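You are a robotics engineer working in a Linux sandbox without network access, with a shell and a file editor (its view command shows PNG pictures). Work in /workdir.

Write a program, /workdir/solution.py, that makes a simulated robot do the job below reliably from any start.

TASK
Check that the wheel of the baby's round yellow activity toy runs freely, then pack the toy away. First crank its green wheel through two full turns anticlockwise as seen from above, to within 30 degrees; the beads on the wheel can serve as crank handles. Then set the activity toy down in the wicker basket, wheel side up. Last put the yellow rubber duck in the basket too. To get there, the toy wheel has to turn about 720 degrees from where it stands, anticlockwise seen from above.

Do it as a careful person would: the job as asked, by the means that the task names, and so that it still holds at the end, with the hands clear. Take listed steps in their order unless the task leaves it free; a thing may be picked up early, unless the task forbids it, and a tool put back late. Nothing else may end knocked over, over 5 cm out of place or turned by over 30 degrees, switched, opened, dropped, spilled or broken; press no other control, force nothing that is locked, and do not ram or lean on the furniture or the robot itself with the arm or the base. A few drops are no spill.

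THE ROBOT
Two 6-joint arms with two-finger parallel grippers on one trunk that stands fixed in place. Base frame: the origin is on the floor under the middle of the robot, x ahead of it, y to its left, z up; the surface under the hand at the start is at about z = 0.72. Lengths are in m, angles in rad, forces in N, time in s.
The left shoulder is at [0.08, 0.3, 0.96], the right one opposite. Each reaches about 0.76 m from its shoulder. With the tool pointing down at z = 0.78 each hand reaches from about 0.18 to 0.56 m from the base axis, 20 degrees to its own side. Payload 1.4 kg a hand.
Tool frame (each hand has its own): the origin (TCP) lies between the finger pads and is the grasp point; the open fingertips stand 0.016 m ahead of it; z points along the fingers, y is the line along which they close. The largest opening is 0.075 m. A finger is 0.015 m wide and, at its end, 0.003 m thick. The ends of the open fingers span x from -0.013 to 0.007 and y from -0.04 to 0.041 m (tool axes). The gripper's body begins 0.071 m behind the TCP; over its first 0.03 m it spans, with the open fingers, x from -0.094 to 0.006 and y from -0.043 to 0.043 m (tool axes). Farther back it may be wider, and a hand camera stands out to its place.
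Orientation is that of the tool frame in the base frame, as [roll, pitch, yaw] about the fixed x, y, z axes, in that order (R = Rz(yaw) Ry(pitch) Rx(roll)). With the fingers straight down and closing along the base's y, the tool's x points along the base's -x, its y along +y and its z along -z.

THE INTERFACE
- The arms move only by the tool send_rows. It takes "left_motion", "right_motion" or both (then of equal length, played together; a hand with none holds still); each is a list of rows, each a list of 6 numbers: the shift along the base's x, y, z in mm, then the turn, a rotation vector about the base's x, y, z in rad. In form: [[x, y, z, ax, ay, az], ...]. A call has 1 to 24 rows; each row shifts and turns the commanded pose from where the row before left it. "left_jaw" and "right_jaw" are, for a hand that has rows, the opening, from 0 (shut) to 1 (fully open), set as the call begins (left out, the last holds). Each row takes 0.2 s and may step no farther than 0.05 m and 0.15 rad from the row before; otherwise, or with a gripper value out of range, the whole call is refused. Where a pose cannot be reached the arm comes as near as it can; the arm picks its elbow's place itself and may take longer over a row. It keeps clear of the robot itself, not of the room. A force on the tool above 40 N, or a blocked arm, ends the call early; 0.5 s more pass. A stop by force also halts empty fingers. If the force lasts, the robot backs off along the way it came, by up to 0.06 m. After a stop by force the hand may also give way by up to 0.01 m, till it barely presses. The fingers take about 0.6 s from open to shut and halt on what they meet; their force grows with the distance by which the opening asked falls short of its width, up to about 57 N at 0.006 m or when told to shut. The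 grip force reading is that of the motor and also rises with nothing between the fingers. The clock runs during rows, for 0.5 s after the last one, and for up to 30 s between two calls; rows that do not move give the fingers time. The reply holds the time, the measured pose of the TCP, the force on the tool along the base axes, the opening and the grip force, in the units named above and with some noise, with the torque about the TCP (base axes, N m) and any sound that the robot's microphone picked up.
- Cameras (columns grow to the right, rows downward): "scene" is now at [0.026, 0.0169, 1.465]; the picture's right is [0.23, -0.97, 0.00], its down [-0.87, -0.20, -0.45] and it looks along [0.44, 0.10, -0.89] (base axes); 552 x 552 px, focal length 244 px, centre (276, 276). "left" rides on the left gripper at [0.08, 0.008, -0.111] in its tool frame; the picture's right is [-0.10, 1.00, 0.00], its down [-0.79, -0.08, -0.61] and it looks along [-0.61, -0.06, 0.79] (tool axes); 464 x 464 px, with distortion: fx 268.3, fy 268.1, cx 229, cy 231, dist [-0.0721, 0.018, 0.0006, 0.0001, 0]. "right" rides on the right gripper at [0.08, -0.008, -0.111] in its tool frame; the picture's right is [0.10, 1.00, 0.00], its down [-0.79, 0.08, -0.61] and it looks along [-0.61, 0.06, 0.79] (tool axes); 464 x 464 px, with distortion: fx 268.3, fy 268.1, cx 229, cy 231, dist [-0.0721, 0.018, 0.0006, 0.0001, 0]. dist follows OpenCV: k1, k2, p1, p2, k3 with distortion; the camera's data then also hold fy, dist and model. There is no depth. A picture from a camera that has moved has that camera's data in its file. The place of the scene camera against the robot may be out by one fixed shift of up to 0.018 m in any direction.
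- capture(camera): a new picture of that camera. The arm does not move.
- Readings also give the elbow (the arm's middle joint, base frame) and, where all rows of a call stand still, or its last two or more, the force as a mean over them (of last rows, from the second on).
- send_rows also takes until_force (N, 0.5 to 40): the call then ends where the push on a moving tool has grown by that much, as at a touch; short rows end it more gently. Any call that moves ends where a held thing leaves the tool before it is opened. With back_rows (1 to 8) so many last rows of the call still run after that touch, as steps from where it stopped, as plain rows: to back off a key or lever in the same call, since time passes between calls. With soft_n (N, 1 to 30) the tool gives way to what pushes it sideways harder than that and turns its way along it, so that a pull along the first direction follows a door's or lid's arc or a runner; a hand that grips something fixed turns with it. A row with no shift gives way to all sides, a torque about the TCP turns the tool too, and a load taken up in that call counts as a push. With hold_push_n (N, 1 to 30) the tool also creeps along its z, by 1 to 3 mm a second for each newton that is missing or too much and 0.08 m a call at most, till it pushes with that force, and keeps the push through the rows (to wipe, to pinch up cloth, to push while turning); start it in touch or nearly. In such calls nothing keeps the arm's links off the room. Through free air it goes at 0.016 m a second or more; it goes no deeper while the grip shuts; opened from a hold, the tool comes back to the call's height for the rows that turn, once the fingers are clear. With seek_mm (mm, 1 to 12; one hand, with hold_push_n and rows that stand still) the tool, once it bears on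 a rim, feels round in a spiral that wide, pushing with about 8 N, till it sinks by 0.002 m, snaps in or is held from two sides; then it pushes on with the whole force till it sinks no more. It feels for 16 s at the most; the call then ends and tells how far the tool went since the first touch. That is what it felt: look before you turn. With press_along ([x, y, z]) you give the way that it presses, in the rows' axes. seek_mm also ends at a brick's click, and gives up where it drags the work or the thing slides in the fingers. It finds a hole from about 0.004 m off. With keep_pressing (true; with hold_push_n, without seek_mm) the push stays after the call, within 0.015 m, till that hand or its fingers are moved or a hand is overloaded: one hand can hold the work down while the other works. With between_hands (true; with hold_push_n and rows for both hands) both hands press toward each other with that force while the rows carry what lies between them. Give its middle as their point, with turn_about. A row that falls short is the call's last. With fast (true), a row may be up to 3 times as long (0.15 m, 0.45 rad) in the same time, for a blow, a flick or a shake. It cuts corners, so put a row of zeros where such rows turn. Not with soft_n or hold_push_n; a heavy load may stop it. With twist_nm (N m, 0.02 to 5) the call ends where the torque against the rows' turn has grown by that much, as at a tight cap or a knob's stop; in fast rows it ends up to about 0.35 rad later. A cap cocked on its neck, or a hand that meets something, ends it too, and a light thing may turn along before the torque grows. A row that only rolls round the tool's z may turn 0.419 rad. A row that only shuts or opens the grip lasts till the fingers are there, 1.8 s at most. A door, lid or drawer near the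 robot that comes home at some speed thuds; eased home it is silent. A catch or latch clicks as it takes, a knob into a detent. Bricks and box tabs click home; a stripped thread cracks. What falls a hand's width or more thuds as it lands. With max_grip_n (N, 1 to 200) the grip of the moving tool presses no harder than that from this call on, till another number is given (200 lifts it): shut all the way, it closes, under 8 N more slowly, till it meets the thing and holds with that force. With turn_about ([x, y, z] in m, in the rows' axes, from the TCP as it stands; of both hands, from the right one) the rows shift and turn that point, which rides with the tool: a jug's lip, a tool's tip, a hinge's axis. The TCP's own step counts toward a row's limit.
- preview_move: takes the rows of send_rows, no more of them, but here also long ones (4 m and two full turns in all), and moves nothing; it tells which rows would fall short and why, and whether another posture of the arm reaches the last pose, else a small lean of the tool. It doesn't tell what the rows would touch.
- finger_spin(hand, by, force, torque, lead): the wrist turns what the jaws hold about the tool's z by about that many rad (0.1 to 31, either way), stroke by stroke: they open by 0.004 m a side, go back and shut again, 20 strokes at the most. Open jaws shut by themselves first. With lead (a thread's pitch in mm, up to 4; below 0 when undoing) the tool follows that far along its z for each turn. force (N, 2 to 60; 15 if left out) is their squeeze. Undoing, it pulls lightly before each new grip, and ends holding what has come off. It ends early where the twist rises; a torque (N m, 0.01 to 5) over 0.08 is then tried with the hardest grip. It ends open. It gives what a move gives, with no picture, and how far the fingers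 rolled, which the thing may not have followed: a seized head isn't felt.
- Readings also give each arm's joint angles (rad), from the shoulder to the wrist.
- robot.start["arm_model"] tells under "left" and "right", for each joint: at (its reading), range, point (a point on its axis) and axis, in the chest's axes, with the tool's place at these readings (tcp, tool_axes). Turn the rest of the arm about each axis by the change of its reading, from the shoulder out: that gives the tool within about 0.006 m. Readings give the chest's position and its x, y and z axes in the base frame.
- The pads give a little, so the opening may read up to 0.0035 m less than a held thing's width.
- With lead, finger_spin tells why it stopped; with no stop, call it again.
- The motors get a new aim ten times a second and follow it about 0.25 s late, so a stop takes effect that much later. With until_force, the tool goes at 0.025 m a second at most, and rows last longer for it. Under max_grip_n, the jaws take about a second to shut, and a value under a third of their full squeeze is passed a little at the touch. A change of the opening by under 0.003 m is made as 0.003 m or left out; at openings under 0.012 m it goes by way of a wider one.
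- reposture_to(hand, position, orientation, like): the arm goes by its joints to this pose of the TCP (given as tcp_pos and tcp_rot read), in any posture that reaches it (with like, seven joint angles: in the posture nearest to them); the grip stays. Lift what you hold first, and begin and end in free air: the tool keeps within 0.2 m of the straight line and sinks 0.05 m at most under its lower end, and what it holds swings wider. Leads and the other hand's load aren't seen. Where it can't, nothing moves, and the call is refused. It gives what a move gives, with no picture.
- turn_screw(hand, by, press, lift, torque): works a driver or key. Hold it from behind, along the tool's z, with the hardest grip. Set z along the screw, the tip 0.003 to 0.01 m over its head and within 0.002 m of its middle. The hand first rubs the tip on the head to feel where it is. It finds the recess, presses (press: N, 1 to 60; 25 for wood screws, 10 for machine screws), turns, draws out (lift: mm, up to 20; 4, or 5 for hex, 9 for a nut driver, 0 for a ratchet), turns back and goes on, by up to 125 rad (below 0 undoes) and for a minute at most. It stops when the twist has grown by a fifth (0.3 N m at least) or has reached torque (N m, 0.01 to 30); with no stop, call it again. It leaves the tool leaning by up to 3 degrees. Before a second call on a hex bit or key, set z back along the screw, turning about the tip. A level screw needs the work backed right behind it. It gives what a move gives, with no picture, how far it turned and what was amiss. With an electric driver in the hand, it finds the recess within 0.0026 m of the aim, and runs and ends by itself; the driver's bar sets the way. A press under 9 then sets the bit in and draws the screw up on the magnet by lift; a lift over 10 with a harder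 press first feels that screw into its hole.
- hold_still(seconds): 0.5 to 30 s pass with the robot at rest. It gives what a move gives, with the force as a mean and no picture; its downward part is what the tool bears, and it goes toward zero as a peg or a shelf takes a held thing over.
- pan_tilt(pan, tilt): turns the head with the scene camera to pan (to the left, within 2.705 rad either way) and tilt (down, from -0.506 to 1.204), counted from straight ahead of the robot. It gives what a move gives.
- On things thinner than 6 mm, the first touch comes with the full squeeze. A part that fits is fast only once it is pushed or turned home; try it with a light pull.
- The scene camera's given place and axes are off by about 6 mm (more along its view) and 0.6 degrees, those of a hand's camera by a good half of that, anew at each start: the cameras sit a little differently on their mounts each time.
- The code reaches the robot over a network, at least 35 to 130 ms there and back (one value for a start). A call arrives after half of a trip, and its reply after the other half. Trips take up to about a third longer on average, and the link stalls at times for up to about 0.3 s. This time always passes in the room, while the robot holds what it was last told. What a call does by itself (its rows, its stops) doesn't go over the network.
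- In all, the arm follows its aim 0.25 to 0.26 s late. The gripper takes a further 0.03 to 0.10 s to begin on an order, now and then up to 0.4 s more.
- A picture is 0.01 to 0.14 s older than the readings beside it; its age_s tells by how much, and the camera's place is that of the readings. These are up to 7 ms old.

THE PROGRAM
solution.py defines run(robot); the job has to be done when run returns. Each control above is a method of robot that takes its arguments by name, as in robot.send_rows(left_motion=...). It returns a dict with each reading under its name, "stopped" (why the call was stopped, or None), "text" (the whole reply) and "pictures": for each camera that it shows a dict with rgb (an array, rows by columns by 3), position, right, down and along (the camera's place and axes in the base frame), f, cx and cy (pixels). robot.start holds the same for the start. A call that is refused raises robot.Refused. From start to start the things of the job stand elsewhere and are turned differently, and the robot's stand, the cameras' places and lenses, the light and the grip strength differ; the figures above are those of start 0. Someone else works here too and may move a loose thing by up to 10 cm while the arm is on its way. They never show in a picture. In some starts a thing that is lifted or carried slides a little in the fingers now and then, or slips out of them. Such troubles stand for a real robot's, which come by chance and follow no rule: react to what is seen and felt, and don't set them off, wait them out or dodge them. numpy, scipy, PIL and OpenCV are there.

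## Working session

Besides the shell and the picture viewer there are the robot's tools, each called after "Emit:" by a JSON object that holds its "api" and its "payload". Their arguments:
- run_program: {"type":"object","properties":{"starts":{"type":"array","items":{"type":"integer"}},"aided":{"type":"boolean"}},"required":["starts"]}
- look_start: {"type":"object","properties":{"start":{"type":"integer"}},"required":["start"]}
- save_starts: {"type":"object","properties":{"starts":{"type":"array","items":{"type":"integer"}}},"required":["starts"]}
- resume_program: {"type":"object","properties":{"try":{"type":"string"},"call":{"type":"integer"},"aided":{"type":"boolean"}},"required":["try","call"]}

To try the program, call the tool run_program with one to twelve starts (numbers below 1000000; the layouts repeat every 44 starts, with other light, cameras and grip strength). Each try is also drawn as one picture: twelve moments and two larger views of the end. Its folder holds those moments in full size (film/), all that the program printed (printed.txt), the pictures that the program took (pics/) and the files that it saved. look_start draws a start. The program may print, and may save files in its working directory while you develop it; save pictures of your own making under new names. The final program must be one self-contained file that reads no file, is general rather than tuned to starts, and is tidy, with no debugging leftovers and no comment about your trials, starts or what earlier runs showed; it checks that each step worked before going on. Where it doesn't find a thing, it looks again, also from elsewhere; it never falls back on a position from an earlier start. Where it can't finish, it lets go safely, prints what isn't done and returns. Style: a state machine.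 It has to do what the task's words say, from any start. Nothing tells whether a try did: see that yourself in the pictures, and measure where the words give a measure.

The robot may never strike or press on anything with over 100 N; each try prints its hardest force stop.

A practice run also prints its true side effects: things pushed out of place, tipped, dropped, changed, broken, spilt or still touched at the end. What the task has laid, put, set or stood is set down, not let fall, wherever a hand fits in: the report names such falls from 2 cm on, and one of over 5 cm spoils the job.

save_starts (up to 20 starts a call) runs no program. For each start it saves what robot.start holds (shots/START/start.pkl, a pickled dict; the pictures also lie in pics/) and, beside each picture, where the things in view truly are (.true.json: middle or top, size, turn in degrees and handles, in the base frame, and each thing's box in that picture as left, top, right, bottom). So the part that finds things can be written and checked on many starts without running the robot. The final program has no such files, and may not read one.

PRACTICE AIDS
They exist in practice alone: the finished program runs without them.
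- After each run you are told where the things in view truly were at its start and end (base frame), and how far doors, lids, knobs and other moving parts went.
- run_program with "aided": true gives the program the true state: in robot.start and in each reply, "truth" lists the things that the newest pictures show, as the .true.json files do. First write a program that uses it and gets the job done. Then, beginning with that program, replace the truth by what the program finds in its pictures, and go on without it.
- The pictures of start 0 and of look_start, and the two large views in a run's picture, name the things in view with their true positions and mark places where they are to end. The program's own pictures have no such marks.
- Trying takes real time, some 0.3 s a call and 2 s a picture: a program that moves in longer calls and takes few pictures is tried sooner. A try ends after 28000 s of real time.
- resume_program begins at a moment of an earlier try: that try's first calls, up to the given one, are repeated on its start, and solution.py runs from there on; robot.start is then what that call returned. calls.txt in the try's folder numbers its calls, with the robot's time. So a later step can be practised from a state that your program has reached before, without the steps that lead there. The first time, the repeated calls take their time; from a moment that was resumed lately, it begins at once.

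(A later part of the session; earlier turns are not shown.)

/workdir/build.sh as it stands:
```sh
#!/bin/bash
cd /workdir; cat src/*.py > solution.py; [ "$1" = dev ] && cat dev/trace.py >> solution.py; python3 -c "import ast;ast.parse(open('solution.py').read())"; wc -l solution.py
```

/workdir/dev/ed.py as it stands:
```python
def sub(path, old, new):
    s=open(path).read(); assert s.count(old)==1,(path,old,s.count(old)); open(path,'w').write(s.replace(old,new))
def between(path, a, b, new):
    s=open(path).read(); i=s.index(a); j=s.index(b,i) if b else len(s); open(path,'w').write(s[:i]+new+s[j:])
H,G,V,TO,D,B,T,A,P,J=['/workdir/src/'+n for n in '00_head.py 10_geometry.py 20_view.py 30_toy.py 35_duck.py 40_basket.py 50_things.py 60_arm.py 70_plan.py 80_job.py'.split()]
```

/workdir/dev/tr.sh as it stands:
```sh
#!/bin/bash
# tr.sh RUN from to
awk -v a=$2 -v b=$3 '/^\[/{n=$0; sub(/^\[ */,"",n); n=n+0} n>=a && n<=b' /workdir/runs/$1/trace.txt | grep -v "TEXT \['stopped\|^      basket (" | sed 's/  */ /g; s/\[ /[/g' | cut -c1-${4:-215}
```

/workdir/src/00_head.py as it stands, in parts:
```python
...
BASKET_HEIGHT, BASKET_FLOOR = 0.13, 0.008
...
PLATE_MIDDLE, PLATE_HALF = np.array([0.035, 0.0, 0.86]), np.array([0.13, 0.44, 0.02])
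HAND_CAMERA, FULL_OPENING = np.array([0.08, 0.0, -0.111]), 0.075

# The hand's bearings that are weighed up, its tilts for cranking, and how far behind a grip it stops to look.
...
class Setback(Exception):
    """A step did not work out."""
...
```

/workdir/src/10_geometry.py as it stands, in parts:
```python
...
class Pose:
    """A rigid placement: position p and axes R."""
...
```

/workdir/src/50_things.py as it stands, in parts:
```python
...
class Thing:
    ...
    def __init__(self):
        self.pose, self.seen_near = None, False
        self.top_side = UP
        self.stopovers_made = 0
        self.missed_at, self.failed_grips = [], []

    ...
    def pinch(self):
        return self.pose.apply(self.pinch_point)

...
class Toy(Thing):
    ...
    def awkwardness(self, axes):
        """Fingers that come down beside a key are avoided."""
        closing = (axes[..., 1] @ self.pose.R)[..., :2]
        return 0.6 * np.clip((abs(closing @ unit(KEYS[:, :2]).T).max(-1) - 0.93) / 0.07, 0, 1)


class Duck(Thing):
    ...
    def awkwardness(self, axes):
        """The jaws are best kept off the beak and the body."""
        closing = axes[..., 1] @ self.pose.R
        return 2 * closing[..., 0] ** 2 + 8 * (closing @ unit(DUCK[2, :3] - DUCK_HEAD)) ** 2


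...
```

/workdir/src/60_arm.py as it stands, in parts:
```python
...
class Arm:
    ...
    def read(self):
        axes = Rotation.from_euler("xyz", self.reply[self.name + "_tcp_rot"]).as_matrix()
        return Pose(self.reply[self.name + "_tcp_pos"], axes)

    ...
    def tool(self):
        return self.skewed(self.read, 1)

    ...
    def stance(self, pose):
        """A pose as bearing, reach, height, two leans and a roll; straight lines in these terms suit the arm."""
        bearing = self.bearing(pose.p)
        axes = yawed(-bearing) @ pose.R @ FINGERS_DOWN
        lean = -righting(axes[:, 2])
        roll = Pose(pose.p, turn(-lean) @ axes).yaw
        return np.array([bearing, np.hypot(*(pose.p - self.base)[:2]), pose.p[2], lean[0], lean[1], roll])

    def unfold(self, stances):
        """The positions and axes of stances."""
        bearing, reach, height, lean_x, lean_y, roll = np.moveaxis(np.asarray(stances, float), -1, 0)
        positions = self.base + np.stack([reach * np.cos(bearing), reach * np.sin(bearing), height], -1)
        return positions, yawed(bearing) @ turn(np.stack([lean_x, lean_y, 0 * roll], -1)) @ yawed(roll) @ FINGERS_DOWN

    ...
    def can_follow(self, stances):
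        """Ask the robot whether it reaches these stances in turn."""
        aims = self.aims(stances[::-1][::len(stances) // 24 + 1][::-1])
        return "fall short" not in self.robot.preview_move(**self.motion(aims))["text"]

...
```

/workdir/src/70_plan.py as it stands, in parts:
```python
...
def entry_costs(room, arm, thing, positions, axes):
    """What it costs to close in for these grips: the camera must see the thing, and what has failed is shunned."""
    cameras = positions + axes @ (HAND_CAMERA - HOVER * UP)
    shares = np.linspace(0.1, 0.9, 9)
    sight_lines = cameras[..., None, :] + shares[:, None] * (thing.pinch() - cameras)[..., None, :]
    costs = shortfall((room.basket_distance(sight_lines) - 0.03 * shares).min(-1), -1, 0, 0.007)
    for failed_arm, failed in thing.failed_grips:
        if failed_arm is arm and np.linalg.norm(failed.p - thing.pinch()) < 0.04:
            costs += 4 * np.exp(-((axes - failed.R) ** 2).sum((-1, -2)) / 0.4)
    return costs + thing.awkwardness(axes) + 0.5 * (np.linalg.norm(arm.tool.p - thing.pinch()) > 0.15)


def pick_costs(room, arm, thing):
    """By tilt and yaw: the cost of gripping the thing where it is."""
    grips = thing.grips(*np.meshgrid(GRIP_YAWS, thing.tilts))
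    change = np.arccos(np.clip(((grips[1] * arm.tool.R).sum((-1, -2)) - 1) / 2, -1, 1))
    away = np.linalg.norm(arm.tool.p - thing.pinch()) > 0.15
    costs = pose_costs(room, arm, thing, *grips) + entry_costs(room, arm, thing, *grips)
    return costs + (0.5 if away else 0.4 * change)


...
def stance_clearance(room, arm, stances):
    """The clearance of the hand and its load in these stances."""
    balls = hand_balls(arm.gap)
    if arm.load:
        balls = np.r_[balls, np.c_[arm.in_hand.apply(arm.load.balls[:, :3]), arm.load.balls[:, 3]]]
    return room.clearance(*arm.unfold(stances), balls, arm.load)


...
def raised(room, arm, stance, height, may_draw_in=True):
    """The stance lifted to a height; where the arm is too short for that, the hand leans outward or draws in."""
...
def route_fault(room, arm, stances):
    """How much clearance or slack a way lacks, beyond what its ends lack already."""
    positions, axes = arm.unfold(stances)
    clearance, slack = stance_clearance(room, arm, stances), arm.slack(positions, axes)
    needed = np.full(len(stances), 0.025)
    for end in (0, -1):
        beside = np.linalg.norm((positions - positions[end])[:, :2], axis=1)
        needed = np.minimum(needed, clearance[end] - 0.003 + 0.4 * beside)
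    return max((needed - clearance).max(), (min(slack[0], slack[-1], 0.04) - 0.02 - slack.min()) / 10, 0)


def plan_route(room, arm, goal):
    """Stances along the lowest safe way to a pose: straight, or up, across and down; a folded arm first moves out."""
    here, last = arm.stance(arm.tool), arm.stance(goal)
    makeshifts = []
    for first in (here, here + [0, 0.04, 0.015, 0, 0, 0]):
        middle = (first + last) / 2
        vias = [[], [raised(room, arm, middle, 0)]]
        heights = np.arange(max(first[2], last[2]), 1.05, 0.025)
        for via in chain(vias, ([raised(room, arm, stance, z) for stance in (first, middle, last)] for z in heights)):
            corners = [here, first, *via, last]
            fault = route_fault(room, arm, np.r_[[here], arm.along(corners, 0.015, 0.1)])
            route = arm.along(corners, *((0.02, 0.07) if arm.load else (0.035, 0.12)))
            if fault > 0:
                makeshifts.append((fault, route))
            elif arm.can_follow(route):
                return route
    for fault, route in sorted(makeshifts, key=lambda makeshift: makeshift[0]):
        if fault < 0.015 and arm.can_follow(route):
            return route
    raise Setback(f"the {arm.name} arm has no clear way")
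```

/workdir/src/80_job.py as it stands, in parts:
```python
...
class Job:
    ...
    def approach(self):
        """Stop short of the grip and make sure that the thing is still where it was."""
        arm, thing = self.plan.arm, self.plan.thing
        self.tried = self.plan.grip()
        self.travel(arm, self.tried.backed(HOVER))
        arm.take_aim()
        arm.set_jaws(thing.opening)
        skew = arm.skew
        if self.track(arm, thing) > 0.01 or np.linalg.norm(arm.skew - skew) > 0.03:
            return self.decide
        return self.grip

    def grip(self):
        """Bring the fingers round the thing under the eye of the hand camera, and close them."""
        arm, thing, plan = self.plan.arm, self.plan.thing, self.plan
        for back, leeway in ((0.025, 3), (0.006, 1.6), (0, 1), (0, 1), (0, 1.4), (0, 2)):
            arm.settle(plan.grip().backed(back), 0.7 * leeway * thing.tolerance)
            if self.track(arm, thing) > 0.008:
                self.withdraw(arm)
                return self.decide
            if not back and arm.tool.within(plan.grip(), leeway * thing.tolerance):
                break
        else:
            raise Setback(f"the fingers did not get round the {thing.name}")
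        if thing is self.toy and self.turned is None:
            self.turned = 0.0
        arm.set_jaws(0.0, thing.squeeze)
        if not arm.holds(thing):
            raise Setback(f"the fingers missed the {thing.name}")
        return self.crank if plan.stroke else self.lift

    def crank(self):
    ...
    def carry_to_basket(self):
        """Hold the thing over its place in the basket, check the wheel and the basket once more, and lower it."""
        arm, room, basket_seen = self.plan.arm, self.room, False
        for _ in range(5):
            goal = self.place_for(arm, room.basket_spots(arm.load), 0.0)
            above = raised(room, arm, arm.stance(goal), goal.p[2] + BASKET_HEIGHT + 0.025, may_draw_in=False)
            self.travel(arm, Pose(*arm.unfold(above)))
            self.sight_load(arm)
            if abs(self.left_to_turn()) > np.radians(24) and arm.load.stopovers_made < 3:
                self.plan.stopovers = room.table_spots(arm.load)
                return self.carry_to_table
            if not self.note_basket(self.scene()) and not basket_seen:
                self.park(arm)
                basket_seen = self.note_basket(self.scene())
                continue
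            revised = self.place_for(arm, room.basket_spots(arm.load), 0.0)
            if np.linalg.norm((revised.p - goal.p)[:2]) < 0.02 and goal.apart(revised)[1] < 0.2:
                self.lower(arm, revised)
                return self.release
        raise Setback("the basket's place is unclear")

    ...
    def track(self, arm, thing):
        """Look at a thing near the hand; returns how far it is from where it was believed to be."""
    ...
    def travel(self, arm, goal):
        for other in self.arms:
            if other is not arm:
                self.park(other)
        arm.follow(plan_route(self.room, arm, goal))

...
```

```bash
cd /workdir; cat dev/t_log.py; python3 dev/t_log.py 024_start109 236 246 | cut -c1-260; cat runs/024_start109/printed.txt | tail
```

```text
import pickle, sys, numpy as np
np.set_printoptions(precision=4, suppress=True, linewidth=220)
run, a, b = sys.argv[1], int(sys.argv[2]), int(sys.argv[3])
start, log, views = pickle.load(open(f'runs/{run}/log.pkl', 'rb'))
for n in range(a, b + 1):
    name, k, r = log[n - 1]
    arms = [x for x in ('left', 'right') if x + '_motion' in k] or ([k['hand']] if 'hand' in k else [])
    s = f'{n} {name} '
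    for x in arms:
        if x + '_motion' in k: s += f"{x} rows {len(k[x + '_motion'])} sum {np.sum(k[x + '_motion'], 0).round(3)} "
        if x + '_tcp_pos' in r: s += f"pos {np.array(r[x + '_tcp_pos'])} rot {r[x + '_tcp_rot']} F {r[x + '_ft_force']} gap {r[x+'_finger_gap']} q {r[x + '_joint angles']}"
    print(s, r.get('stopped') or '')
236 send_rows left rows 1 sum [-1.687  1.695 -0.21   0.003  0.002  0.001] pos [ 0.5011 -0.0864  0.7815] rot [-3.082, 0.599, -3.108] F [-5.6, 4.9, 1.1] gap 0.071 q [0.778, 1.14, 0.0, 0.916, 0.604, 1.946, 0.7] 
237 capture  
238 send_rows left rows 1 sum [0. 0. 0. 0. 0. 0.] pos [ 0.5016 -0.086   0.7815] rot [-3.084, 0.602, -3.11] F [1.6, -3.3, 1.6] gap 0.0558 q [0.778, 1.138, 0.0, 0.92, 0.6, 1.95, 0.698] 
239 send_rows left rows 6 sum [ 0.  0. 45.  0.  0.  0.] pos [ 0.4914 -0.0765  0.7981] rot [-3.136, 0.55, -3.14] F [0.6, -1.4, -4.6] gap 0.0558 q [0.777, 1.121, 0.0, 0.867, 0.738, 1.943, 0.698] 
240 send_rows left rows 6 sum [-31.82 -31.82  10.     0.     0.     0.  ] pos [ 0.4636 -0.1106  0.8202] rot [-3.11, 0.555, -3.131] F [-4.3, 7.2, -2.7] gap 0.0558 q [0.855, 1.121, 0.0, 0.78, 0.834, 1.962, 0.773] 
241 capture  
242 preview_move left rows 21 sum [-23.334 255.28  100.148   0.015  -0.046  -0.353]  
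243 send_rows left rows 21 sum [-23.334 255.28  100.148   0.015  -0.046  -0.353] pos [0.4381 0.1415 0.9216] rot [-3.13, 0.581, 2.798] F [4.9, -2.2, -0.7] gap 0.0558 q [0.4, 0.202, 0.0, 1.899, 0.459, 1.59, 0.047] 
244 capture  
245 preview_move left rows 12 sum [  27.527 -242.012 -127.741   -0.008    0.036    0.004]  
246 send_rows left rows 24 sum [  27.527 -242.012 -127.741   -0.008    0.036    0.004] pos [ 0.4677 -0.0986  0.8029] rot [-3.106, 0.574, 2.803] F [1.1, 0.0, -0.1] gap 0.0558 q [0.808, 0.99, 0.0, 1.122, 0.492, 1.787, 0.4] 
#427 Done: the wheel turned 713 degrees; the toy and the duck are in the basket.
#427 calls 427 time 503.2 cpu 33
```

View /workdir/runs/024_start109/film.png

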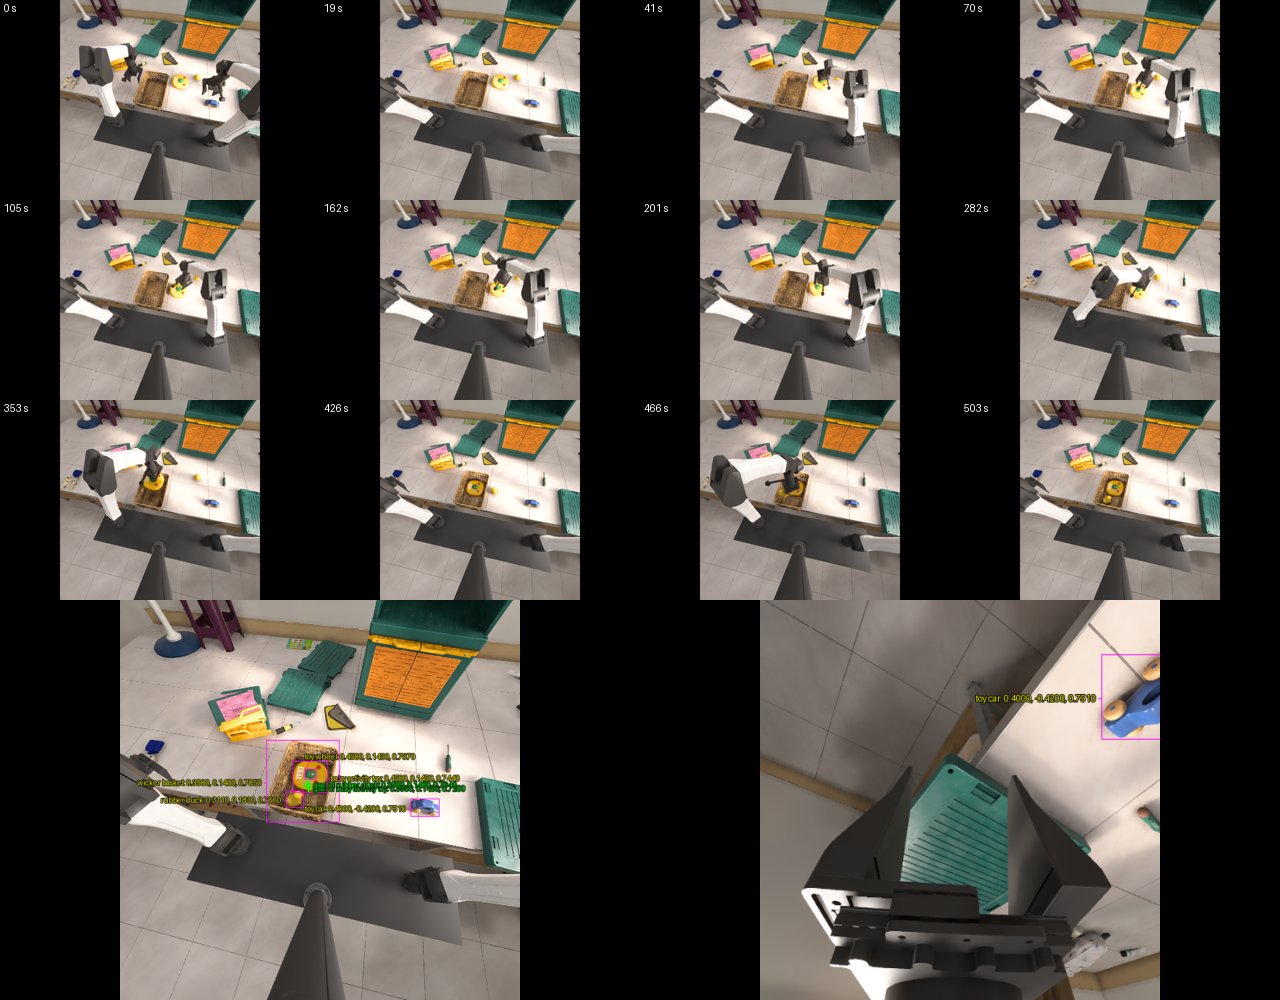

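```bash
cd /workdir; cat dev/t_tv.py | head -30; python3 dev/t_tv.py 024_start109:237,241,244
```

```text
exec(open('/workdir/dev/load.py').read())
ims=[]
for a in sys.argv[1:]:
    d,ns=a.split(':'); L=runlog(d)
    for w in views(d,L):
        if str(w['n']) in ns.split(','):
            v=w['v']; im=dots(v,[],z=1)
            if w['before']:
                for name,part,ahead,mix in toy_outlines(w['before'].local(v.pose.p),0.): 
                    if name!='bead': dots(v,v.project(w['before'].apply(part)),z=1,im=im)
            ims.append(im)
cv2.imwrite('/workdir/view/tv.png',np.hstack(ims))
```

View /workdir/view/tv.png

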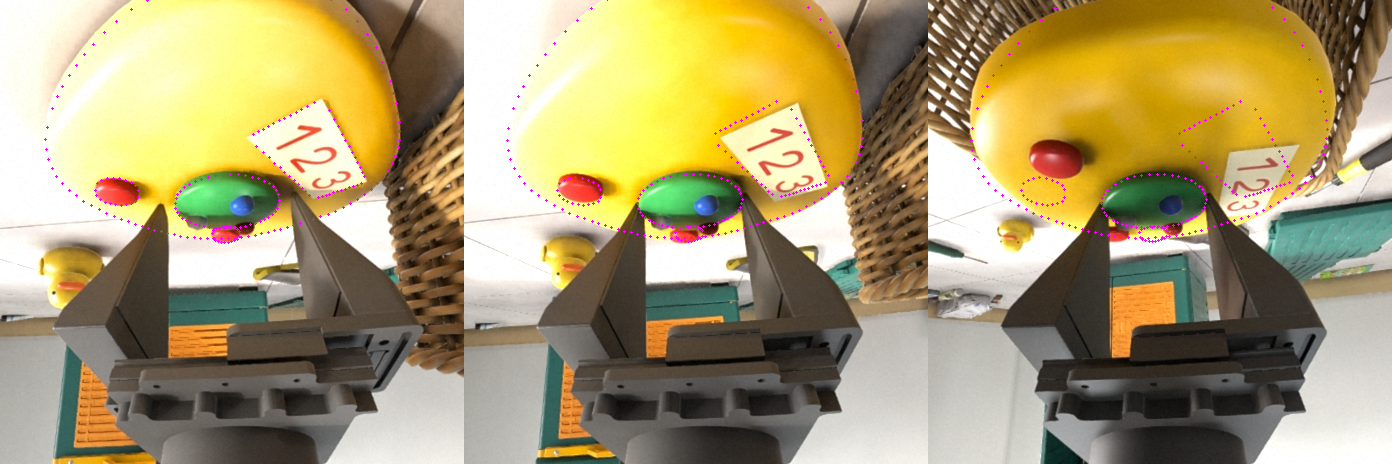

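```bash
cd /workdir; cat dev/t_plan.py; cat dev/trace.py | head -80
```

```text
exec(open('/workdir/dev/load.py').read())
class R: pass
def tp(t): return Pose([*t['centre'][:2],.72],yawed(np.radians(t['yaw'])))
def show(p): return 'none' if p is None or np.isinf(p.cost) else '%s c%.1f y%.0f t%.0f r%.2f %s'%(p.arm.name[0],p.cost,np.degrees(wrap(p.yaw-p.arm.bearing(p.thing.pinch()))),np.degrees(p.tilt),p.arm.reserves(p.grip().p,p.grip().R)[0],'stroke %.0f'%np.degrees(p.stroke) if p.stroke else 'STOP' if p.stopovers else 'in')
def carry(room,p):
    th=p.thing; a=p.arm; g=th.grip(p.yaw,p.tilt); a.load=th; a.in_hand=g.inverse()*th.pose
    a.reply=dict(a.reply); a.reply[a.name+'_tcp_pos']=g.p+0.025*UP; a.reply[a.name+'_tcp_rot']=Rotation.from_matrix(g.R).as_euler('xyz'); a.reply[a.name+'_finger_gap']=0.05
    side=plan_sidestep(room,a)[:2]; a.reply=a.robot.start
    q=plan_place(room,a,*(p.stopovers or (room.basket_spots(th),0.))); th.pose=q*a.in_hand; a.load=None
    print('' if not side.any() else 'side%.0f'%(1000*np.linalg.norm(side)),'->',(th.pose.p if p.stopovers else room.basket.local(th.pose.p))[:2].round(2),'clr %.0f'%(1000*room.clearance(q.p,q.R,hand_balls(th.opening),th)),end=' | ')
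    room.note_footprints(); th.stopovers_made+=bool(p.stopovers)
for i in map(int,sys.argv[1:]) if sys.argv[1:] else range(20):
    r=R(); r.start=pickle.load(open(f'shots/{i}/start.pkl','rb')); T=truth(i)
    if 'rubber duck' not in T: continue
    arms=[Arm(r,h) for h in ('left','right')]; room=Room(); room.move_basket(tp(T['wicker basket'])); room.toy.pose=tp(T['baby activity toy']); room.duck.pose=tp(T['rubber duck'])
    room.map_clutter(View(r.start['pictures']['scene'])); room.note_footprints(); t0=time.time()
    print(i,'crank:',end=' ')
    for k in range(3):
        p=plan_cranking(room,arms,12.); print(show(p),end=' ')
        if not p.stopovers or np.isinf(p.cost): break
        print('(stroke %.1f)'%min(plan_stroke(room,a,12.).cost for a in arms),end=''); carry(room,p)
    for th in (room.toy,room.duck):
        print('\n    ',th.name[-4:],end=': ')
        for k in range(3):
            p=plan_packing(room,arms,th); print(show(p),end=' ')
            if np.isinf(p.cost): break
            carry(room,p)
            if not p.stopovers: break
    print(' %.1fs'%(time.time()-t0))


# ---- development trace
import pickle, time, traceback, builtins
OUT = open('trace.txt', 'w')
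def print(*a, **k):
    builtins.print(*a, file=OUT, flush=True)
    if a and str(a[0]).startswith(('Setback', 'Done', 'Not done', 'calls', 'Traceback')): builtins.print(f'#{SPY.n}', *[str(x)[:1500] for x in a])
np.set_printoptions(precision=3, suppress=True, linewidth=200, legacy='1.25')
class Spy:
    def __init__(s, robot):
        s.r = robot; s.start = robot.start; s.Refused = robot.Refused; s.n = 0; s.t = 0; s.truth = {}; s.log = []; s.note(robot.start)
    def note(s, r):
        for t in r.get('truth', []) or []:
            if 'top' not in t: s.truth[t['name']] = t
        s.t = r.get('time_s', s.t)
    def __getattr__(s, name):
        def f(**k):
            r = getattr(s.r, name)(**k); s.n += 1; s.note(r)
            s.log.append((name, k, {a: b for a, b in r.items() if a != 'text'}))
            if name == 'preview_move' and 'short' in r['text']: print('   preview', r['text'][:20], r['text'][r['text'].find('('):][:120])
            if r.get('stopped'): print('   STOP', r['stopped'])
            if name == 'send_rows':
                extra = [l for l in r['text'].split('\n') if not any(l.startswith(p) for p in ('time_s', 'left_', 'right_', 'chest', 'head pan', 'left joints', 'right joints', 'truth'))]
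                if extra: print('   TEXT', extra)
            return r
        return f
SPY = None; VIEWS = []
def mm(v): return (np.asarray(v) * 1000).round(1)
def _state(name):
    f = getattr(Job, name)
    def g(self):
        print(f'[{SPY.n:3d} {SPY.t:6.1f}] {name}')
        r = f(self)
        if name == 'decide' and r == self.approach:
            p = self.plan; print(f'      plan {p.arm.name} {p.thing.name} cost {p.cost:.1f} yaw {np.degrees(wrap(p.yaw - p.arm.bearing(p.thing.pinch()))):.0f} tilt {np.degrees(p.tilt):.0f} stroke {np.degrees(p.stroke):.0f} stop {bool(p.stopovers)}')
        if name in ('survey', 'calibrate'):
            print('      basket', self.room.basket and (self.room.basket.p[:2], round(np.degrees(self.room.basket.yaw), 1)), 'toy', self.toy.pose and self.toy.pose.p, 'duck', self.duck.pose and self.duck.pose.p, 'shift', self.scene_shift, [np.degrees(a.skew) for a in self.arms])
        return r
    setattr(Job, name, g)
for _n in 'survey find_basket calibrate decide search approach grip crank lift carry_to_table carry_to_basket release verify finish recover give_up'.split(): _state(_n)
_sight = Job.sight
def sight(self, arm, thing, view):
    before = thing.pose
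    ok = _sight(self, arm, thing, view)
    VIEWS.append((SPY.n, thing.name, view.pose.p, view.pose.R, before and (before.p, before.R), thing is arm.load, self.toy.pose and (self.toy.pose.p, self.toy.pose.R)))
    T = SPY.truth.get('baby activity toy' if thing is self.toy else 'rubber duck', {})
    tr = (T.get('centre'), T.get('yaw'), T.get('tilt'), SPY.truth.get('toy wheel', {}).get('now') if thing is self.toy else '') if T else ''
    if not ok: print(f'      #{SPY.n} {thing.name} NOT SEEN', tr); return ok
    miss = ''
    if self.plan and self.plan.thing is thing and thing is not arm.load: miss = 'miss %s' % mm(arm.tool.p - self.plan.grip().p)
    print(f'      #{SPY.n} {thing.name[-4:]} q {LAST[0]:.2f} at', thing.pose.apply(thing.middle), f'yaw {np.degrees(thing.pose.yaw):.0f} lean {np.degrees(thing.pose.lean):.1f}', 'in tool', mm(arm.tool.local(thing.pinch())), miss,
          f'turned {np.degrees(self.turned or 0):.1f} skew {np.degrees(arm.skew)[:2].round(1)}' if thing is self.toy else '', f'gap {arm.gap}', tr)
    return ok
Job.sight = sight
LAST = [0]
def _q(f):
    def g(*a):
        r = f(*a); LAST[0] = r.quality if r else 0; return r
    return g
see_toy, see_duck = _q(see_toy), _q(see_duck)
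_sbn = see_basket_near
def see_basket_near(view, rough):
    r = _sbn(view, rough); T = SPY.truth.get('wicker basket', {})
    VIEWS.append((SPY.n, 'basket', view.pose.p, view.pose.R, (rough.p, rough.R), False, None))
    print(f'      #{SPY.n} basket by hand', r and (r.pose.p, round(np.degrees(r.pose.yaw), 1), round(np.degrees(r.pose.lean), 1), round(r.quality, 2)), 'was', rough.p, T.get('centre'), T.get('yaw'))
    return r
_sb = see_basket
def see_basket(view, expected=None):
    seen = _sb(view, expected)
    print('      basket by head', seen and (seen.pose.p, round(np.degrees(seen.pose.yaw), 1), round(seen.quality, 2))); return seen
_lower = Job.lower
def lower(self, arm, goal):
    n = SPY.n; _lower(self, arm, goal)
    print('      lowered: miss', mm(arm.tool.p - goal.p), 'trail', mm(arm.read.p - arm.aim.p), 'z', mm([r[arm.name + '_tcp_pos'][2] - goal.p[2] for _, _, r in SPY.log[n:]]), 'Fz', [r[arm.name + '_ft_force'][2] for _, _, r in SPY.log[n:]])
Job.lower = lower
def run(robot):
    global SPY
    SPY = Spy(robot); VIEWS.clear(); t0 = time.process_time()
    try: Job(SPY).run()
```

```bash
cd /workdir; cp -r src src_024; python3 - <<'E'
exec(open('dev/ed.py').read())
sub(T,"        self.stopovers_made = 0\n","        self.stopovers_made, self.revisions = 0, 0\n")
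sub(P,'''    """What it costs to close in for these grips: the camera must see the thing, and what has failed is shunned."""
''','''    """What it costs to close in for these grips: the camera must see the thing, and what has failed is shunned.

    The more often the plan has been revised at the thing, the more it costs to send for the other arm.
    """
''')
sub(P,'''    return costs + thing.awkwardness(axes) + 0.5 * (np.linalg.norm(arm.tool.p - thing.pinch()) > 0.15)
''','''    away = np.linalg.norm(arm.tool.p - thing.pinch()) > 0.15
    return costs + thing.awkwardness(axes) + 0.5 * (1 + thing.revisions) * away
''')
sub(P,'''    clearance, slack = stance_clearance(room, arm, stances), arm.slack(positions, axes)
''','''    sagging = stances - LOAD_SAG * bool(arm.load) * np.eye(6)[2]
    clearance, slack = stance_clearance(room, arm, sagging), arm.slack(positions, axes)
''')
sub(P,"        if fault < 0.015 and arm.can_follow(route):","        if fault < 0.015 + LOAD_SAG * bool(arm.load) and arm.can_follow(route):")
sub(H,"HAND_CAMERA, FULL_OPENING = np.array([0.08, 0.0, -0.111]), 0.075\n","HAND_CAMERA, FULL_OPENING, LOAD_SAG = np.array([0.08, 0.0, -0.111]), 0.075, 0.015\n")
sub(J,'''        skew = arm.skew
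        if self.track(arm, thing) > 0.01 or np.linalg.norm(arm.skew - skew) > 0.03:
            return self.decide
''','''        skew, leeway = arm.skew, 1 + 0.1 * thing.revisions
        if self.track(arm, thing) > 0.01 * leeway or np.linalg.norm(arm.skew - skew) > 0.03 * leeway:
            thing.revisions += 1
            return self.decide
''')
sub(J,'''            raise Setback(f"the fingers missed the {thing.name}")
''','''            raise Setback(f"the fingers missed the {thing.name}")
        thing.revisions = 0
''')
sub(J,'''            above = raised(room, arm, arm.stance(goal), goal.p[2] + BASKET_HEIGHT + 0.025, may_draw_in=False)
            self.travel(arm, Pose(*arm.unfold(above)))
''','''            height = goal.p[2] + BASKET_HEIGHT + LOAD_SAG + 0.025
            self.travel(arm, Pose(*arm.unfold(raised(room, arm, arm.stance(goal), height, may_draw_in=False))))
''')
E
./build.sh dev; awk 'length>120' src/*.py
```

```text
1765 solution.py
```

Emit:
{"api": "run_program", "payload": {"starts": [106,109,65,74,116,118]}}

```text
start 106: the program ran to its end; ended at 400 s after 340 calls; force stops 0; side effects: none; picture: runs/025_start106/film.png
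truly, at the start (base frame, m): toy wheel middle [0.265, -0.136, 0.759], turned to 0.0 degrees (shut 0.0, open 180.0); baby activity toy middle [0.264, -0.134, 0.736], turned 32.0 degrees; wicker basket top [0.433, 0.2, 0.728], turned -80.0 degrees; rubber duck middle [0.559, -0.3, 0.758], turned 73.0 degrees; wicker basket middle [0.433, 0.2, 0.785], turned -80.0 degrees; toy car middle [0.3, -0.42, 0.751], turned -90.0 degrees; right toy key middle [0.322, -0.142, 0.754], slid to -0.0 (shut 0.0, open 0.003); left toy key middle [0.246, -0.19, 0.754], slid to -0.0 (shut 0.0, open 0.003); screwdriver middle [0.668, 0.351, 0.733], turned 42.0 degrees; screwdriver middle [0.63, -0.568, 0.731], turned 84.0 degrees; loose right pink cabinet door middle [0.642, 0.627, 0.855], turned 132.0 degrees; loose left teal cabinet door middle [0.694, 0.61, 0.75], turned 117.0 degrees
truly, at the end (base frame, m): toy wheel middle [0.44, 0.149, 0.767], turned to 719.6 degrees (shut 0.0, open 180.0); baby activity toy middle [0.439, 0.151, 0.744], turned 11.0 degrees; wicker basket top [0.433, 0.2, 0.728], turned -80.0 degrees; rubber duck middle [0.443, 0.298, 0.766], turned 147.0 degrees; wicker basket middle [0.433, 0.2, 0.785], turned -80.0 degrees; toy car middle [0.3, -0.42, 0.751], turned -90.0 degrees
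truly, parts that move: toy wheel turns from 0 (shut) to 180 (open) degrees: 0 at the start, 0 to 721.1 on the way, 719.6 at the end; right toy key slides from 0 (shut) to 3 (open) mm: -0 at the start, -0 to -0 on the way, -0 at the end; left toy key slides from 0 (shut) to 3 (open) mm: -0 at the start, -0 to -0 on the way, -0 at the end; left teal door handle screw turns from 0 (shut) to 720 (open) degrees: -0 at the start, -0 to -0 on the way, -0 at the end; left pink door pivot pin slides from 0 (shut) to 8 (open) mm: -0 at the start, -0 to -0 on the way, -0 at the end; right orange cabinet door turns from 0 (shut) to 150 (open) degrees: 0 at the start, 0 to 0 on the way, 0 at the end; left orange cabinet door turns from 0 (shut) to 150 (open) degrees: 0 at the start, 0 to 0 on the way, 0 at the end
#340 Done: the wheel turned 719 degrees; the toy and the duck are in the basket.
#340 calls 340 time 400.3 cpu 29

start 109: the program ran to its end; ended at 495 s after 436 calls; force stops 0; side effects: none; picture: runs/025_start109/film.png
truly, at the start (base frame, m): toy wheel middle [0.591, -0.103, 0.759], turned to 0.0 degrees (shut 0.0, open 180.0); baby activity toy middle [0.591, -0.101, 0.736], turned 2.0 degrees; wicker basket top [0.398, 0.148, 0.728], turned -2.0 degrees; rubber duck middle [0.675, -0.272, 0.758], turned 143.0 degrees; wicker basket middle [0.398, 0.148, 0.785], turned -2.0 degrees; toy car middle [0.4, -0.42, 0.751], turned -90.0 degrees; screwdriver middle [0.768, 0.351, 0.733], turned 42.0 degrees; screwdriver middle [0.73, -0.568, 0.731], turned 84.0 degrees
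truly, at the end (base frame, m): toy wheel middle [0.441, 0.145, 0.767], turned to 725.4 degrees (shut 0.0, open 180.0); baby activity toy middle [0.441, 0.147, 0.744], turned 8.0 degrees; wicker basket top [0.398, 0.151, 0.728], turned -1.0 degrees; rubber duck middle [0.3, 0.178, 0.766], turned -52.0 degrees; wicker basket middle [0.398, 0.151, 0.785], turned -1.0 degrees; toy car middle [0.4, -0.42, 0.751], turned -90.0 degrees
truly, parts that move: toy wheel turns from 0 (shut) to 180 (open) degrees: 0 at the start, 0 to 729.6 on the way, 725.4 at the end; left toy key slides from 0 (shut) to 3 (open) mm: -0 at the start, -0 to -0 on the way, -0 at the end; right toy key slides from 0 (shut) to 3 (open) mm: -0 at the start, -0 to 0.3 on the way, -0 at the end; right orange cabinet door turns from 0 (shut) to 150 (open) degrees: 0 at the start, 0 to 0 on the way, 0 at the end; left orange cabinet door turns from 0 (shut) to 150 (open) degrees: 0 at the start, 0 to 0 on the way, 0 at the end; left teal door pivot pin slides from 0 (shut) to 8 (open) mm: -0 at the start, -0 to -0 on the way, -0 at the end; left teal door handle screw turns from 0 (shut) to 720 (open) degrees: -0 at the start, -0 to -0 on the way, -0 at the end; left pink door pivot pin slides from 0 (shut) to 8 (open) mm: -0 at the start, -0 to -0 on the way, -0 at the end
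#304 Setback: the activity toy slipped out of the left hand
#436 Done: the wheel turned 723 degrees; the toy and the duck are in the basket.
#436 calls 436 time 494.7 cpu 35

start 65: the program ran to its end; ended at 455 s after 402 calls; force stops 0; side effects: none; picture: runs/025_start65/film.png
truly, at the start (base frame, m): toy wheel middle [0.591, -0.103, 0.759], turned to 0.0 degrees (shut 0.0, open 180.0); baby activity toy middle [0.591, -0.101, 0.736], turned 2.0 degrees; wicker basket top [0.398, 0.148, 0.728], turned -2.0 degrees; rubber duck middle [0.675, -0.272, 0.758], turned 143.0 degrees; wicker basket middle [0.398, 0.148, 0.785], turned -2.0 degrees; toy car middle [0.4, -0.42, 0.751], turned -90.0 degrees; left toy key middle [0.547, -0.141, 0.754], slid to -0.0 (shut 0.0, open 0.003); screwdriver middle [0.768, 0.351, 0.733], turned 42.0 degrees; screwdriver middle [0.73, -0.568, 0.731], turned 84.0 degrees
truly, at the end (base frame, m): toy wheel middle [0.457, 0.143, 0.767], turned to 726.4 degrees (shut 0.0, open 180.0); baby activity toy middle [0.455, 0.145, 0.744], turned 52.0 degrees; wicker basket top [0.398, 0.152, 0.728], turned 0.0 degrees; rubber duck middle [0.306, 0.188, 0.766], turned -38.0 degrees; wicker basket middle [0.398, 0.152, 0.785], turned 0.0 degrees; toy car middle [0.4, -0.42, 0.751], turned -90.0 degrees
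truly, parts that move: toy wheel turns from 0 (shut) to 180 (open) degrees: 0 at the start, -0.8 to 731.7 on the way, 726.4 at the end; left toy key slides from 0 (shut) to 3 (open) mm: -0 at the start, -0 to -0 on the way, -0 at the end; right toy key slides from 0 (shut) to 3 (open) mm: -0 at the start, -0 to -0 on the way, -0 at the end; right pink door pivot pin slides from 0 (shut) to 8 (open) mm: -0 at the start, -0 to -0 on the way, -0 at the end; left teal door pivot pin slides from 0 (shut) to 8 (open) mm: -0 at the start, -0 to -0 on the way, -0 at the end; left pink door pivot pin slides from 0 (shut) to 8 (open) mm: -0 at the start, -0 to -0 on the way, -0 at the end; right orange cabinet door turns from 0 (shut) to 150 (open) degrees: 0 at the start, 0 to 0 on the way, 0 at the end; left orange cabinet door turns from 0 (shut) to 150 (open) degrees: 0 at the start, 0 to 0 on the way, 0 at the end
#402 Done: the wheel turned 727 degrees; the toy and the duck are in the basket.
#402 calls 402 time 455.4 cpu 27

start 74: the program ran to its end; ended at 422 s after 400 calls; force stops 0; side effects: none; picture: runs/025_start74/film.png
truly, at the start (base frame, m): toy wheel middle [0.499, -0.033, 0.759], turned to 0.0 degrees (shut 0.0, open 180.0); baby activity toy middle [0.501, -0.033, 0.736], turned -87.0 degrees; wicker basket top [0.45, 0.22, 0.728], turned 0.0 degrees; rubber duck middle [0.543, -0.341, 0.758], turned -94.0 degrees; wicker basket middle [0.45, 0.22, 0.785], turned 0.0 degrees; toy car middle [0.35, -0.37, 0.751], turned -90.0 degrees; right toy key middle [0.466, -0.08, 0.754], slid to -0.0 (shut 0.0, open 0.003); left toy key middle [0.46, 0.01, 0.754], slid to -0.0 (shut 0.0, open 0.003); screwdriver middle [0.68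, -0.518, 0.731], turned 84.0 degrees; screwdriver middle [0.718, 0.401, 0.733], turned 42.0 degrees; left pink door handle screw middle [0.69, 0.562, 0.806], turned to -0.0 degrees (shut 0.0, open 720.0)
truly, at the end (base frame, m): toy wheel middle [0.506, 0.22, 0.767], turned to 713.1 degrees (shut 0.0, open 180.0); baby activity toy middle [0.504, 0.22, 0.744], turned 93.0 degrees; wicker basket top [0.45, 0.22, 0.728], turned 0.0 degrees; rubber duck middle [0.356, 0.211, 0.766], turned -140.0 degrees; wicker basket middle [0.45, 0.22, 0.785], turned 0.0 degrees; toy car middle [0.35, -0.37, 0.751], turned -90.0 degrees; cabinet top panel middle [0.334, -0.865, 0.74], turned -94.0 degrees
truly, parts that move: toy wheel turns from 0 (shut) to 180 (open) degrees: 0 at the start, 0 to 719.2 on the way, 713.1 at the end; right toy key slides from 0 (shut) to 3 (open) mm: -0 at the start, -0 to -0 on the way, -0 at the end; left toy key slides from 0 (shut) to 3 (open) mm: -0 at the start, -0 to -0 on the way, -0 at the end; left pink door handle screw turns from 0 (shut) to 720 (open) degrees: -0 at the start, -0 to -0 on the way, -0 at the end; right orange cabinet door turns from 0 (shut) to 150 (open) degrees: 0 at the start, 0 to 0 on the way, 0 at the end; left teal door pivot pin slides from 0 (shut) to 8 (open) mm: -0 at the start, -0 to -0 on the way, -0 at the end
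#400 Done: the wheel turned 713 degrees; the toy and the duck are in the basket.
#400 calls 400 time 422.2 cpu 27

start 116: the program ran to its end; ended at 388 s after 366 calls; force stops 0; side effects: none; picture: runs/025_start116/film.png
truly, at the start (base frame, m): toy wheel middle [0.526, -0.051, 0.759], turned to 0.0 degrees (shut 0.0, open 180.0); baby activity toy middle [0.528, -0.052, 0.736], turned -111.0 degrees; wicker basket top [0.427, 0.277, 0.728], turned -9.0 degrees; rubber duck middle [0.468, -0.308, 0.758], turned 81.0 degrees; wicker basket middle [0.427, 0.277, 0.785], turned -9.0 degrees; toy car middle [0.35, -0.37, 0.751], turned -90.0 degrees; right toy key middle [0.476, -0.08, 0.754], slid to -0.0 (shut 0.0, open 0.003); left toy key middle [0.509, 0.004, 0.754], slid to -0.0 (shut 0.0, open 0.003); screwdriver middle [0.68, -0.518, 0.731], turned 84.0 degrees; screwdriver middle [0.718, 0.401, 0.733], turned 42.0 degrees
truly, at the end (base frame, m): toy wheel middle [0.484, 0.261, 0.767], turned to 708.9 degrees (shut 0.0, open 180.0); baby activity toy middle [0.486, 0.261, 0.744], turned -97.0 degrees; wicker basket top [0.427, 0.277, 0.728], turned -9.0 degrees; rubber duck middle [0.335, 0.263, 0.766], turned 36.0 degrees; wicker basket middle [0.427, 0.277, 0.785], turned -9.0 degrees; toy car middle [0.35, -0.37, 0.751], turned -90.0 degrees; cabinet top panel middle [0.334, -0.865, 0.74], turned -94.0 degrees; left toy key middle [0.454, 0.31, 0.762], slid to -0.0 (shut 0.0, open 0.003)
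truly, parts that move: toy wheel turns from 0 (shut) to 180 (open) degrees: 0 at the start, -0.2 to 716.8 on the way, 708.9 at the end; right toy key slides from 0 (shut) to 3 (open) mm: -0 at the start, -0 to -0 on the way, -0 at the end; left toy key slides from 0 (shut) to 3 (open) mm: -0 at the start, -0 to -0 on the way, -0 at the end
#366 Done: the wheel turned 710 degrees; the toy and the duck are in the basket.
#366 calls 366 time 387.5 cpu 30

start 118: the program ran to its end; ended at 468 s after 411 calls; force stops 0; side effects: none; picture: runs/025_start118/film.png
truly, at the start (base frame, m): toy wheel middle [0.499, -0.033, 0.759], turned to 0.0 degrees (shut 0.0, open 180.0); baby activity toy middle [0.501, -0.033, 0.736], turned -87.0 degrees; wicker basket top [0.45, 0.22, 0.728], turned 0.0 degrees; rubber duck middle [0.543, -0.341, 0.758], turned -94.0 degrees; wicker basket middle [0.45, 0.22, 0.785], turned 0.0 degrees; toy car middle [0.35, -0.37, 0.751], turned -90.0 degrees; right toy key middle [0.466, -0.08, 0.754], slid to -0.0 (shut 0.0, open 0.003); screwdriver middle [0.68, -0.518, 0.731], turned 84.0 degrees; screwdriver middle [0.718, 0.401, 0.733], turned 42.0 degrees; left pink door handle screw middle [0.69, 0.562, 0.806], turned to -0.0 degrees (shut 0.0, open 720.0)
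truly, at the end (base frame, m): toy wheel middle [0.506, 0.218, 0.767], turned to 713.9 degrees (shut 0.0, open 180.0); baby activity toy middle [0.508, 0.218, 0.744], turned -87.0 degrees; wicker basket top [0.45, 0.22, 0.728], turned 0.0 degrees; rubber duck middle [0.355, 0.216, 0.766], turned -142.0 degrees; wicker basket middle [0.45, 0.22, 0.785], turned 0.0 degrees; toy car middle [0.35, -0.37, 0.751], turned -90.0 degrees; cabinet top panel middle [0.334, -0.865, 0.74], turned -94.0 degrees
truly, parts that move: toy wheel turns from 0 (shut) to 180 (open) degrees: 0 at the start, 0 to 717.8 on the way, 713.9 at the end; right toy key slides from 0 (shut) to 3 (open) mm: -0 at the start, -0 to -0 on the way, -0 at the end; left pink door handle screw turns from 0 (shut) to 720 (open) degrees: -0 at the start, -0 to -0 on the way, -0 at the end; left toy key slides from 0 (shut) to 3 (open) mm: -0 at the start, -0 to -0 on the way, -0 at the end; right pink door pivot pin slides from 0 (shut) to 8 (open) mm: -0 at the start, -0 to -0 on the way, -0 at the end; right orange cabinet door turns from 0 (shut) to 150 (open) degrees: 0 at the start, 0 to 0 on the way, 0 at the end
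#78 Setback: the fingers missed the activity toy
#411 Done: the wheel turned 713 degrees; the toy and the duck are in the basket.
#411 calls 411 time 468.3 cpu 26
```

```bash
cd /workdir; dev/tr.sh 025_start65 190 330 | cut -c1-190 | head -70; echo ======; dev/tr.sh 025_start118 50 85 | cut -c1-190
```

```text
[194 205.9] decide
 plan right activity toy cost 8.1 yaw -47 tilt 24 stroke 130 stop False
[194 205.9] approach
 #199 toy q 0.79 at [0.509 -0.074 0.732] yaw 31 lean 0.0 in tool [-2.6 4.7 72.9] miss [-26.1 5.9 51.6] turned 509.0 skew [-1.1 -2.1] gap 0.0711 
[199 208.7] grip
 #202 toy q 0.73 at [0.511 -0.074 0.731] yaw 31 lean 0.0 in tool [2.1 -0. 40.7] miss [-9.8 3.6 23.4] turned 508.9 skew [-1.2 -2.2] gap 0.0711 
 #205 toy q 0.68 at [0.51 -0.072 0.731] yaw 31 lean 0.0 in tool [4.5 -0.5 20.1] miss [0.4 0.2 5.6] turned 509.0 skew [-1.3 -2.3] gap 0.0711 
 #208 toy q 0.67 at [0.51 -0.073 0.731] yaw 31 lean 0.0 in tool [1.9 0.3 14.6] miss [0.2 -0.3 -0.5] turned 509.0 skew [-1.2 -2.2] gap 0.0711 
[209 216.7] crank
 #214 toy q 0.85 at [0.512 -0.075 0.734] yaw 36 lean 0.0 in tool [5.2 -2.8 72.1] miss [6.9 -26.3 53.3] turned 632.4 skew [-1.7 -6.7] gap 0.0711 
[214 225.6] decide
 plan right activity toy cost 6.2 yaw -26 tilt 24 stroke 88 stop False
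[214 225.6] approach
 #219 toy q 0.82 at [0.511 -0.073 0.731] yaw 36 lean 0.0 in tool [-4.5 6.1 79.6] miss [-26.7 -4.3 59. ] turned 632.5 skew [-1.6 -3. ] gap 0.0711 
[219 231.8] decide
 plan right activity toy cost 6.5 yaw -17 tilt 24 stroke 88 stop False
[219 231.8] approach
 #224 toy q 0.76 at [0.511 -0.075 0.729] yaw 36 lean 0.0 in tool [-2.8 -0.8 76.5] miss [-28.4 -2.8 54.6] turned 632.4 skew [-2.2 -3.1] gap 0.0711 
[224 234.8] grip
 #228 toy q 0.73 at [0.512 -0.072 0.729] yaw 36 lean 0.0 in tool [5.6 1. 41.1] miss [-7.5 -2.6 25.1] turned 631.8 skew [-2.3 -3.3] gap 0.0711 
 #236 toy q 0.69 at [0.512 -0.072 0.729] yaw 36 lean 0.0 in tool [4.4 0.9 22.5] miss [-0.7 -1. 7.7] turned 631.8 skew [-2.4 -3.2] gap 0.0711 
 #240 toy q 0.68 at [0.511 -0.07 0.729] yaw 36 lean 0.0 in tool [3.7 0.6 14.6] miss [1.9 -0.3 0.3] turned 631.7 skew [-2.3 -3.2] gap 0.0711 
[241 248.8] crank
 #246 toy q 0.74 at [0.512 -0.073 0.735] yaw 38 lean 0.0 in tool [4.1 -4.8 69. ] miss [1.6 -24.7 49.9] turned 715.3 skew [-2.3 -6.4] gap 0.0714 
[246 256.3] survey
 basket by head (array([0.395, 0.139, 0.72 ]), -0.5, 0.7)
[250 264.3] decide
 plan left activity toy cost 10.0 yaw 40 tilt 32 stroke 0 stop False
[250 264.3] approach
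 #256 toy q 0.74 at [0.504 -0.073 0.75 ] yaw 42 lean 0.0 in tool [7. 2.9 67.7] miss [-25.5 -2.7 47.5] turned 714.9 skew [0.3 3.5] gap 0.0711 
[256 274.9] decide
 plan left activity toy cost 8.9 yaw 20 tilt 24 stroke 0 stop False
[256 274.9] approach
 #261 toy q 0.81 at [0.506 -0.072 0.75 ] yaw 42 lean 0.0 in tool [3.2 4.3 83.1] miss [-26.8 5.6 63.5] turned 715.0 skew [0.1 3.8] gap 0.0711 
[261 278.6] grip
 #264 toy q 0.72 at [0.506 -0.072 0.749] yaw 42 lean 0.0 in tool [2. 1.4 39.3] miss [-9.6 2.2 23.3] turned 715.0 skew [-0. 3.9] gap 0.0711 
 #272 toy q 0.66 at [0.506 -0.072 0.75 ] yaw 42 lean 0.0 in tool [1.8 -0.7 21.3] miss [-2.2 1.5 6.7] turned 715.1 skew [-0. 3.9] gap 0.0711 
 #276 toy q 0.61 at [0.507 -0.072 0.749] yaw 42 lean 0.0 in tool [2.4 0.5 14. ] miss [0.7 -0.8 0.3] turned 715.0 skew [0. 3.9] gap 0.0711 
[277 292.1] lift
 #280 toy q 0.63 at [0.468 -0.095 0.778] yaw 29 lean 3.0 in tool [1.7 -0.2 14. ] turned 727.9 skew [0. 3.9] gap 0.0559 
[280 295.8] carry_to_basket
 #284 toy q 0.57 at [0.441 0.137 0.909] yaw 45 lean 1.1 in tool [1.4 -0.2 14.1] turned 732.3 skew [0. 3.9] gap 0.0559 
 basket by head (array([0.395, 0.142, 0.718]), 0.1, 0.66)
 lowered: miss [7.3 0.1 8.2] trail [3.1 0.7 13.2] z [139.8 116.6 93.8 71.9 49.2 27.3 15.4 11.8 8.7 7. 6.6 6.1 5.7] Fz [0.3, 1.3, -0.1, 0.9, 0.0, 0.9, 1.5, -1.4, -0.7, 1.9, 3.8, 4.5, 6.9]
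[298 315.4] release
 #302 toy q 0.70 at [0.453 0.135 0.754] yaw 50 lean 0.0 in tool [3.1 -2.7 75.2] miss [-24.8 1.4 56. ] turned 726.9 skew [-0.2 3.6] gap 0.0711 
[302 318.9] survey
 basket by head (array([0.397, 0.142, 0.719]), 0.3, 0.8)
[305 324.7] decide
 plan right rubber duck cost 13.3 yaw -12 tilt 40 stroke 0 stop True
[305 324.7] approach
 #311 duck q 0.93 at [0.686 -0.277 0.739] yaw 139 lean 0.0 in tool [5.3 12.9 88. ] miss [-50. -4.6 70.3] gap 0.0684 
[311 336.2] decide
 plan right rubber duck cost 14.5 yaw -13 tilt 40 stroke 0 stop True
[311 336.2] approach
 #316 duck q 0.89 at [0.685 -0.275 0.738] yaw 140 lean 0.0 in tool [2.2 3. 70.8] miss [-39.3 3.6 55.4] gap 0.0684 
[316 341.5] grip
 #318 duck q 0.93 at [0.684 -0.276 0.737] yaw 140 lean 0.0 in tool [-1.7 -1.6 33.2] miss [-17.2 4.6 24.6] gap 0.0684 
 #320 duck q 0.95 at [0.683 -0.274 0.736] yaw 140 lean 0.0 in tool [-2.5 -0.1 8.1] miss [-2.1 0.5 4.9] gap 0.0684 
 #322 duck q 0.95 at [0.683 -0.275 0.736] yaw 140 lean 0.0 in tool [-3.6 -0.6 3.2] miss [0.3 0.5 0.4] gap 0.0684 
[323 347.7] lift
[324 349.5] carry_to_table
 lowered: miss [4.9 3.3 -14.1] trail [5.5 2.8 10.8] z [25.3 22.2 17.6 13.7 9.5 6.4 2.3 -2.5 -5.6 -9.5 -9.8 -10.4] Fz [-0.2, 1.2, 2.3, 1.3, 3.1, 1.6, 1.4, 1.2, 1.0, 1.3, 3.2, 5.0]
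======
[53 61.7] grip
 #58 toy q 0.75 at [0.501 -0.04 0.731] yaw -84 lean 0.0 in tool [1.9 -2. 38.9] miss [-6.2 7.7 21.7] turned 138.6 skew [-2. -3.1] gap 0.0716 
 #63 toy q 0.69 at [0.5 -0.04 0.731] yaw -85 lean 0.0 in tool [2.7 -0.4 21. ] miss [-1.1 1.4 5.7] turned 139.4 skew [-1.9 -3.3] gap 0.0716 
 #66 toy q 0.66 at [0.5 -0.039 0.732] yaw -84 lean 0.0 in tool [2.1 0.1 13.7] miss [0.5 -0.6 -1.2] turned 139.2 skew [-2. -3.] gap 0.0716 
 #74 toy q 0.65 at [0.499 -0.038 0.732] yaw -84 lean 0.0 in tool [1.7 0.5 13.6] miss [0. -0.8 -1.5] turned 139.2 skew [-1.9 -3.1] gap 0.0716 
 #77 toy q 0.65 at [0.499 -0.037 0.732] yaw -84 lean 0.0 in tool [1.8 3.1 15.5] miss [-2. -2.2 0.3] turned 139.3 skew [-1.9 -3.1] gap 0.0716 
Setback: the fingers missed the activity toy
[78 82.0] recover
[81 85.7] survey
 basket by head (array([0.45 , 0.215, 0.721]), 0.1, 0.79)
[85 92.5] decide
 plan right activity toy cost 8.6 yaw -11 tilt 16 stroke 0 stop True
[85 92.5] approach
 #91 toy q 0.89 at [0.503 -0.042 0.733] yaw -84 lean 0.0 in tool [-3. -6.1 83.9] miss [-22.1 -1.5 66.8] turned 109.7 skew [-2.2 -1.9] gap 0.0711 
```

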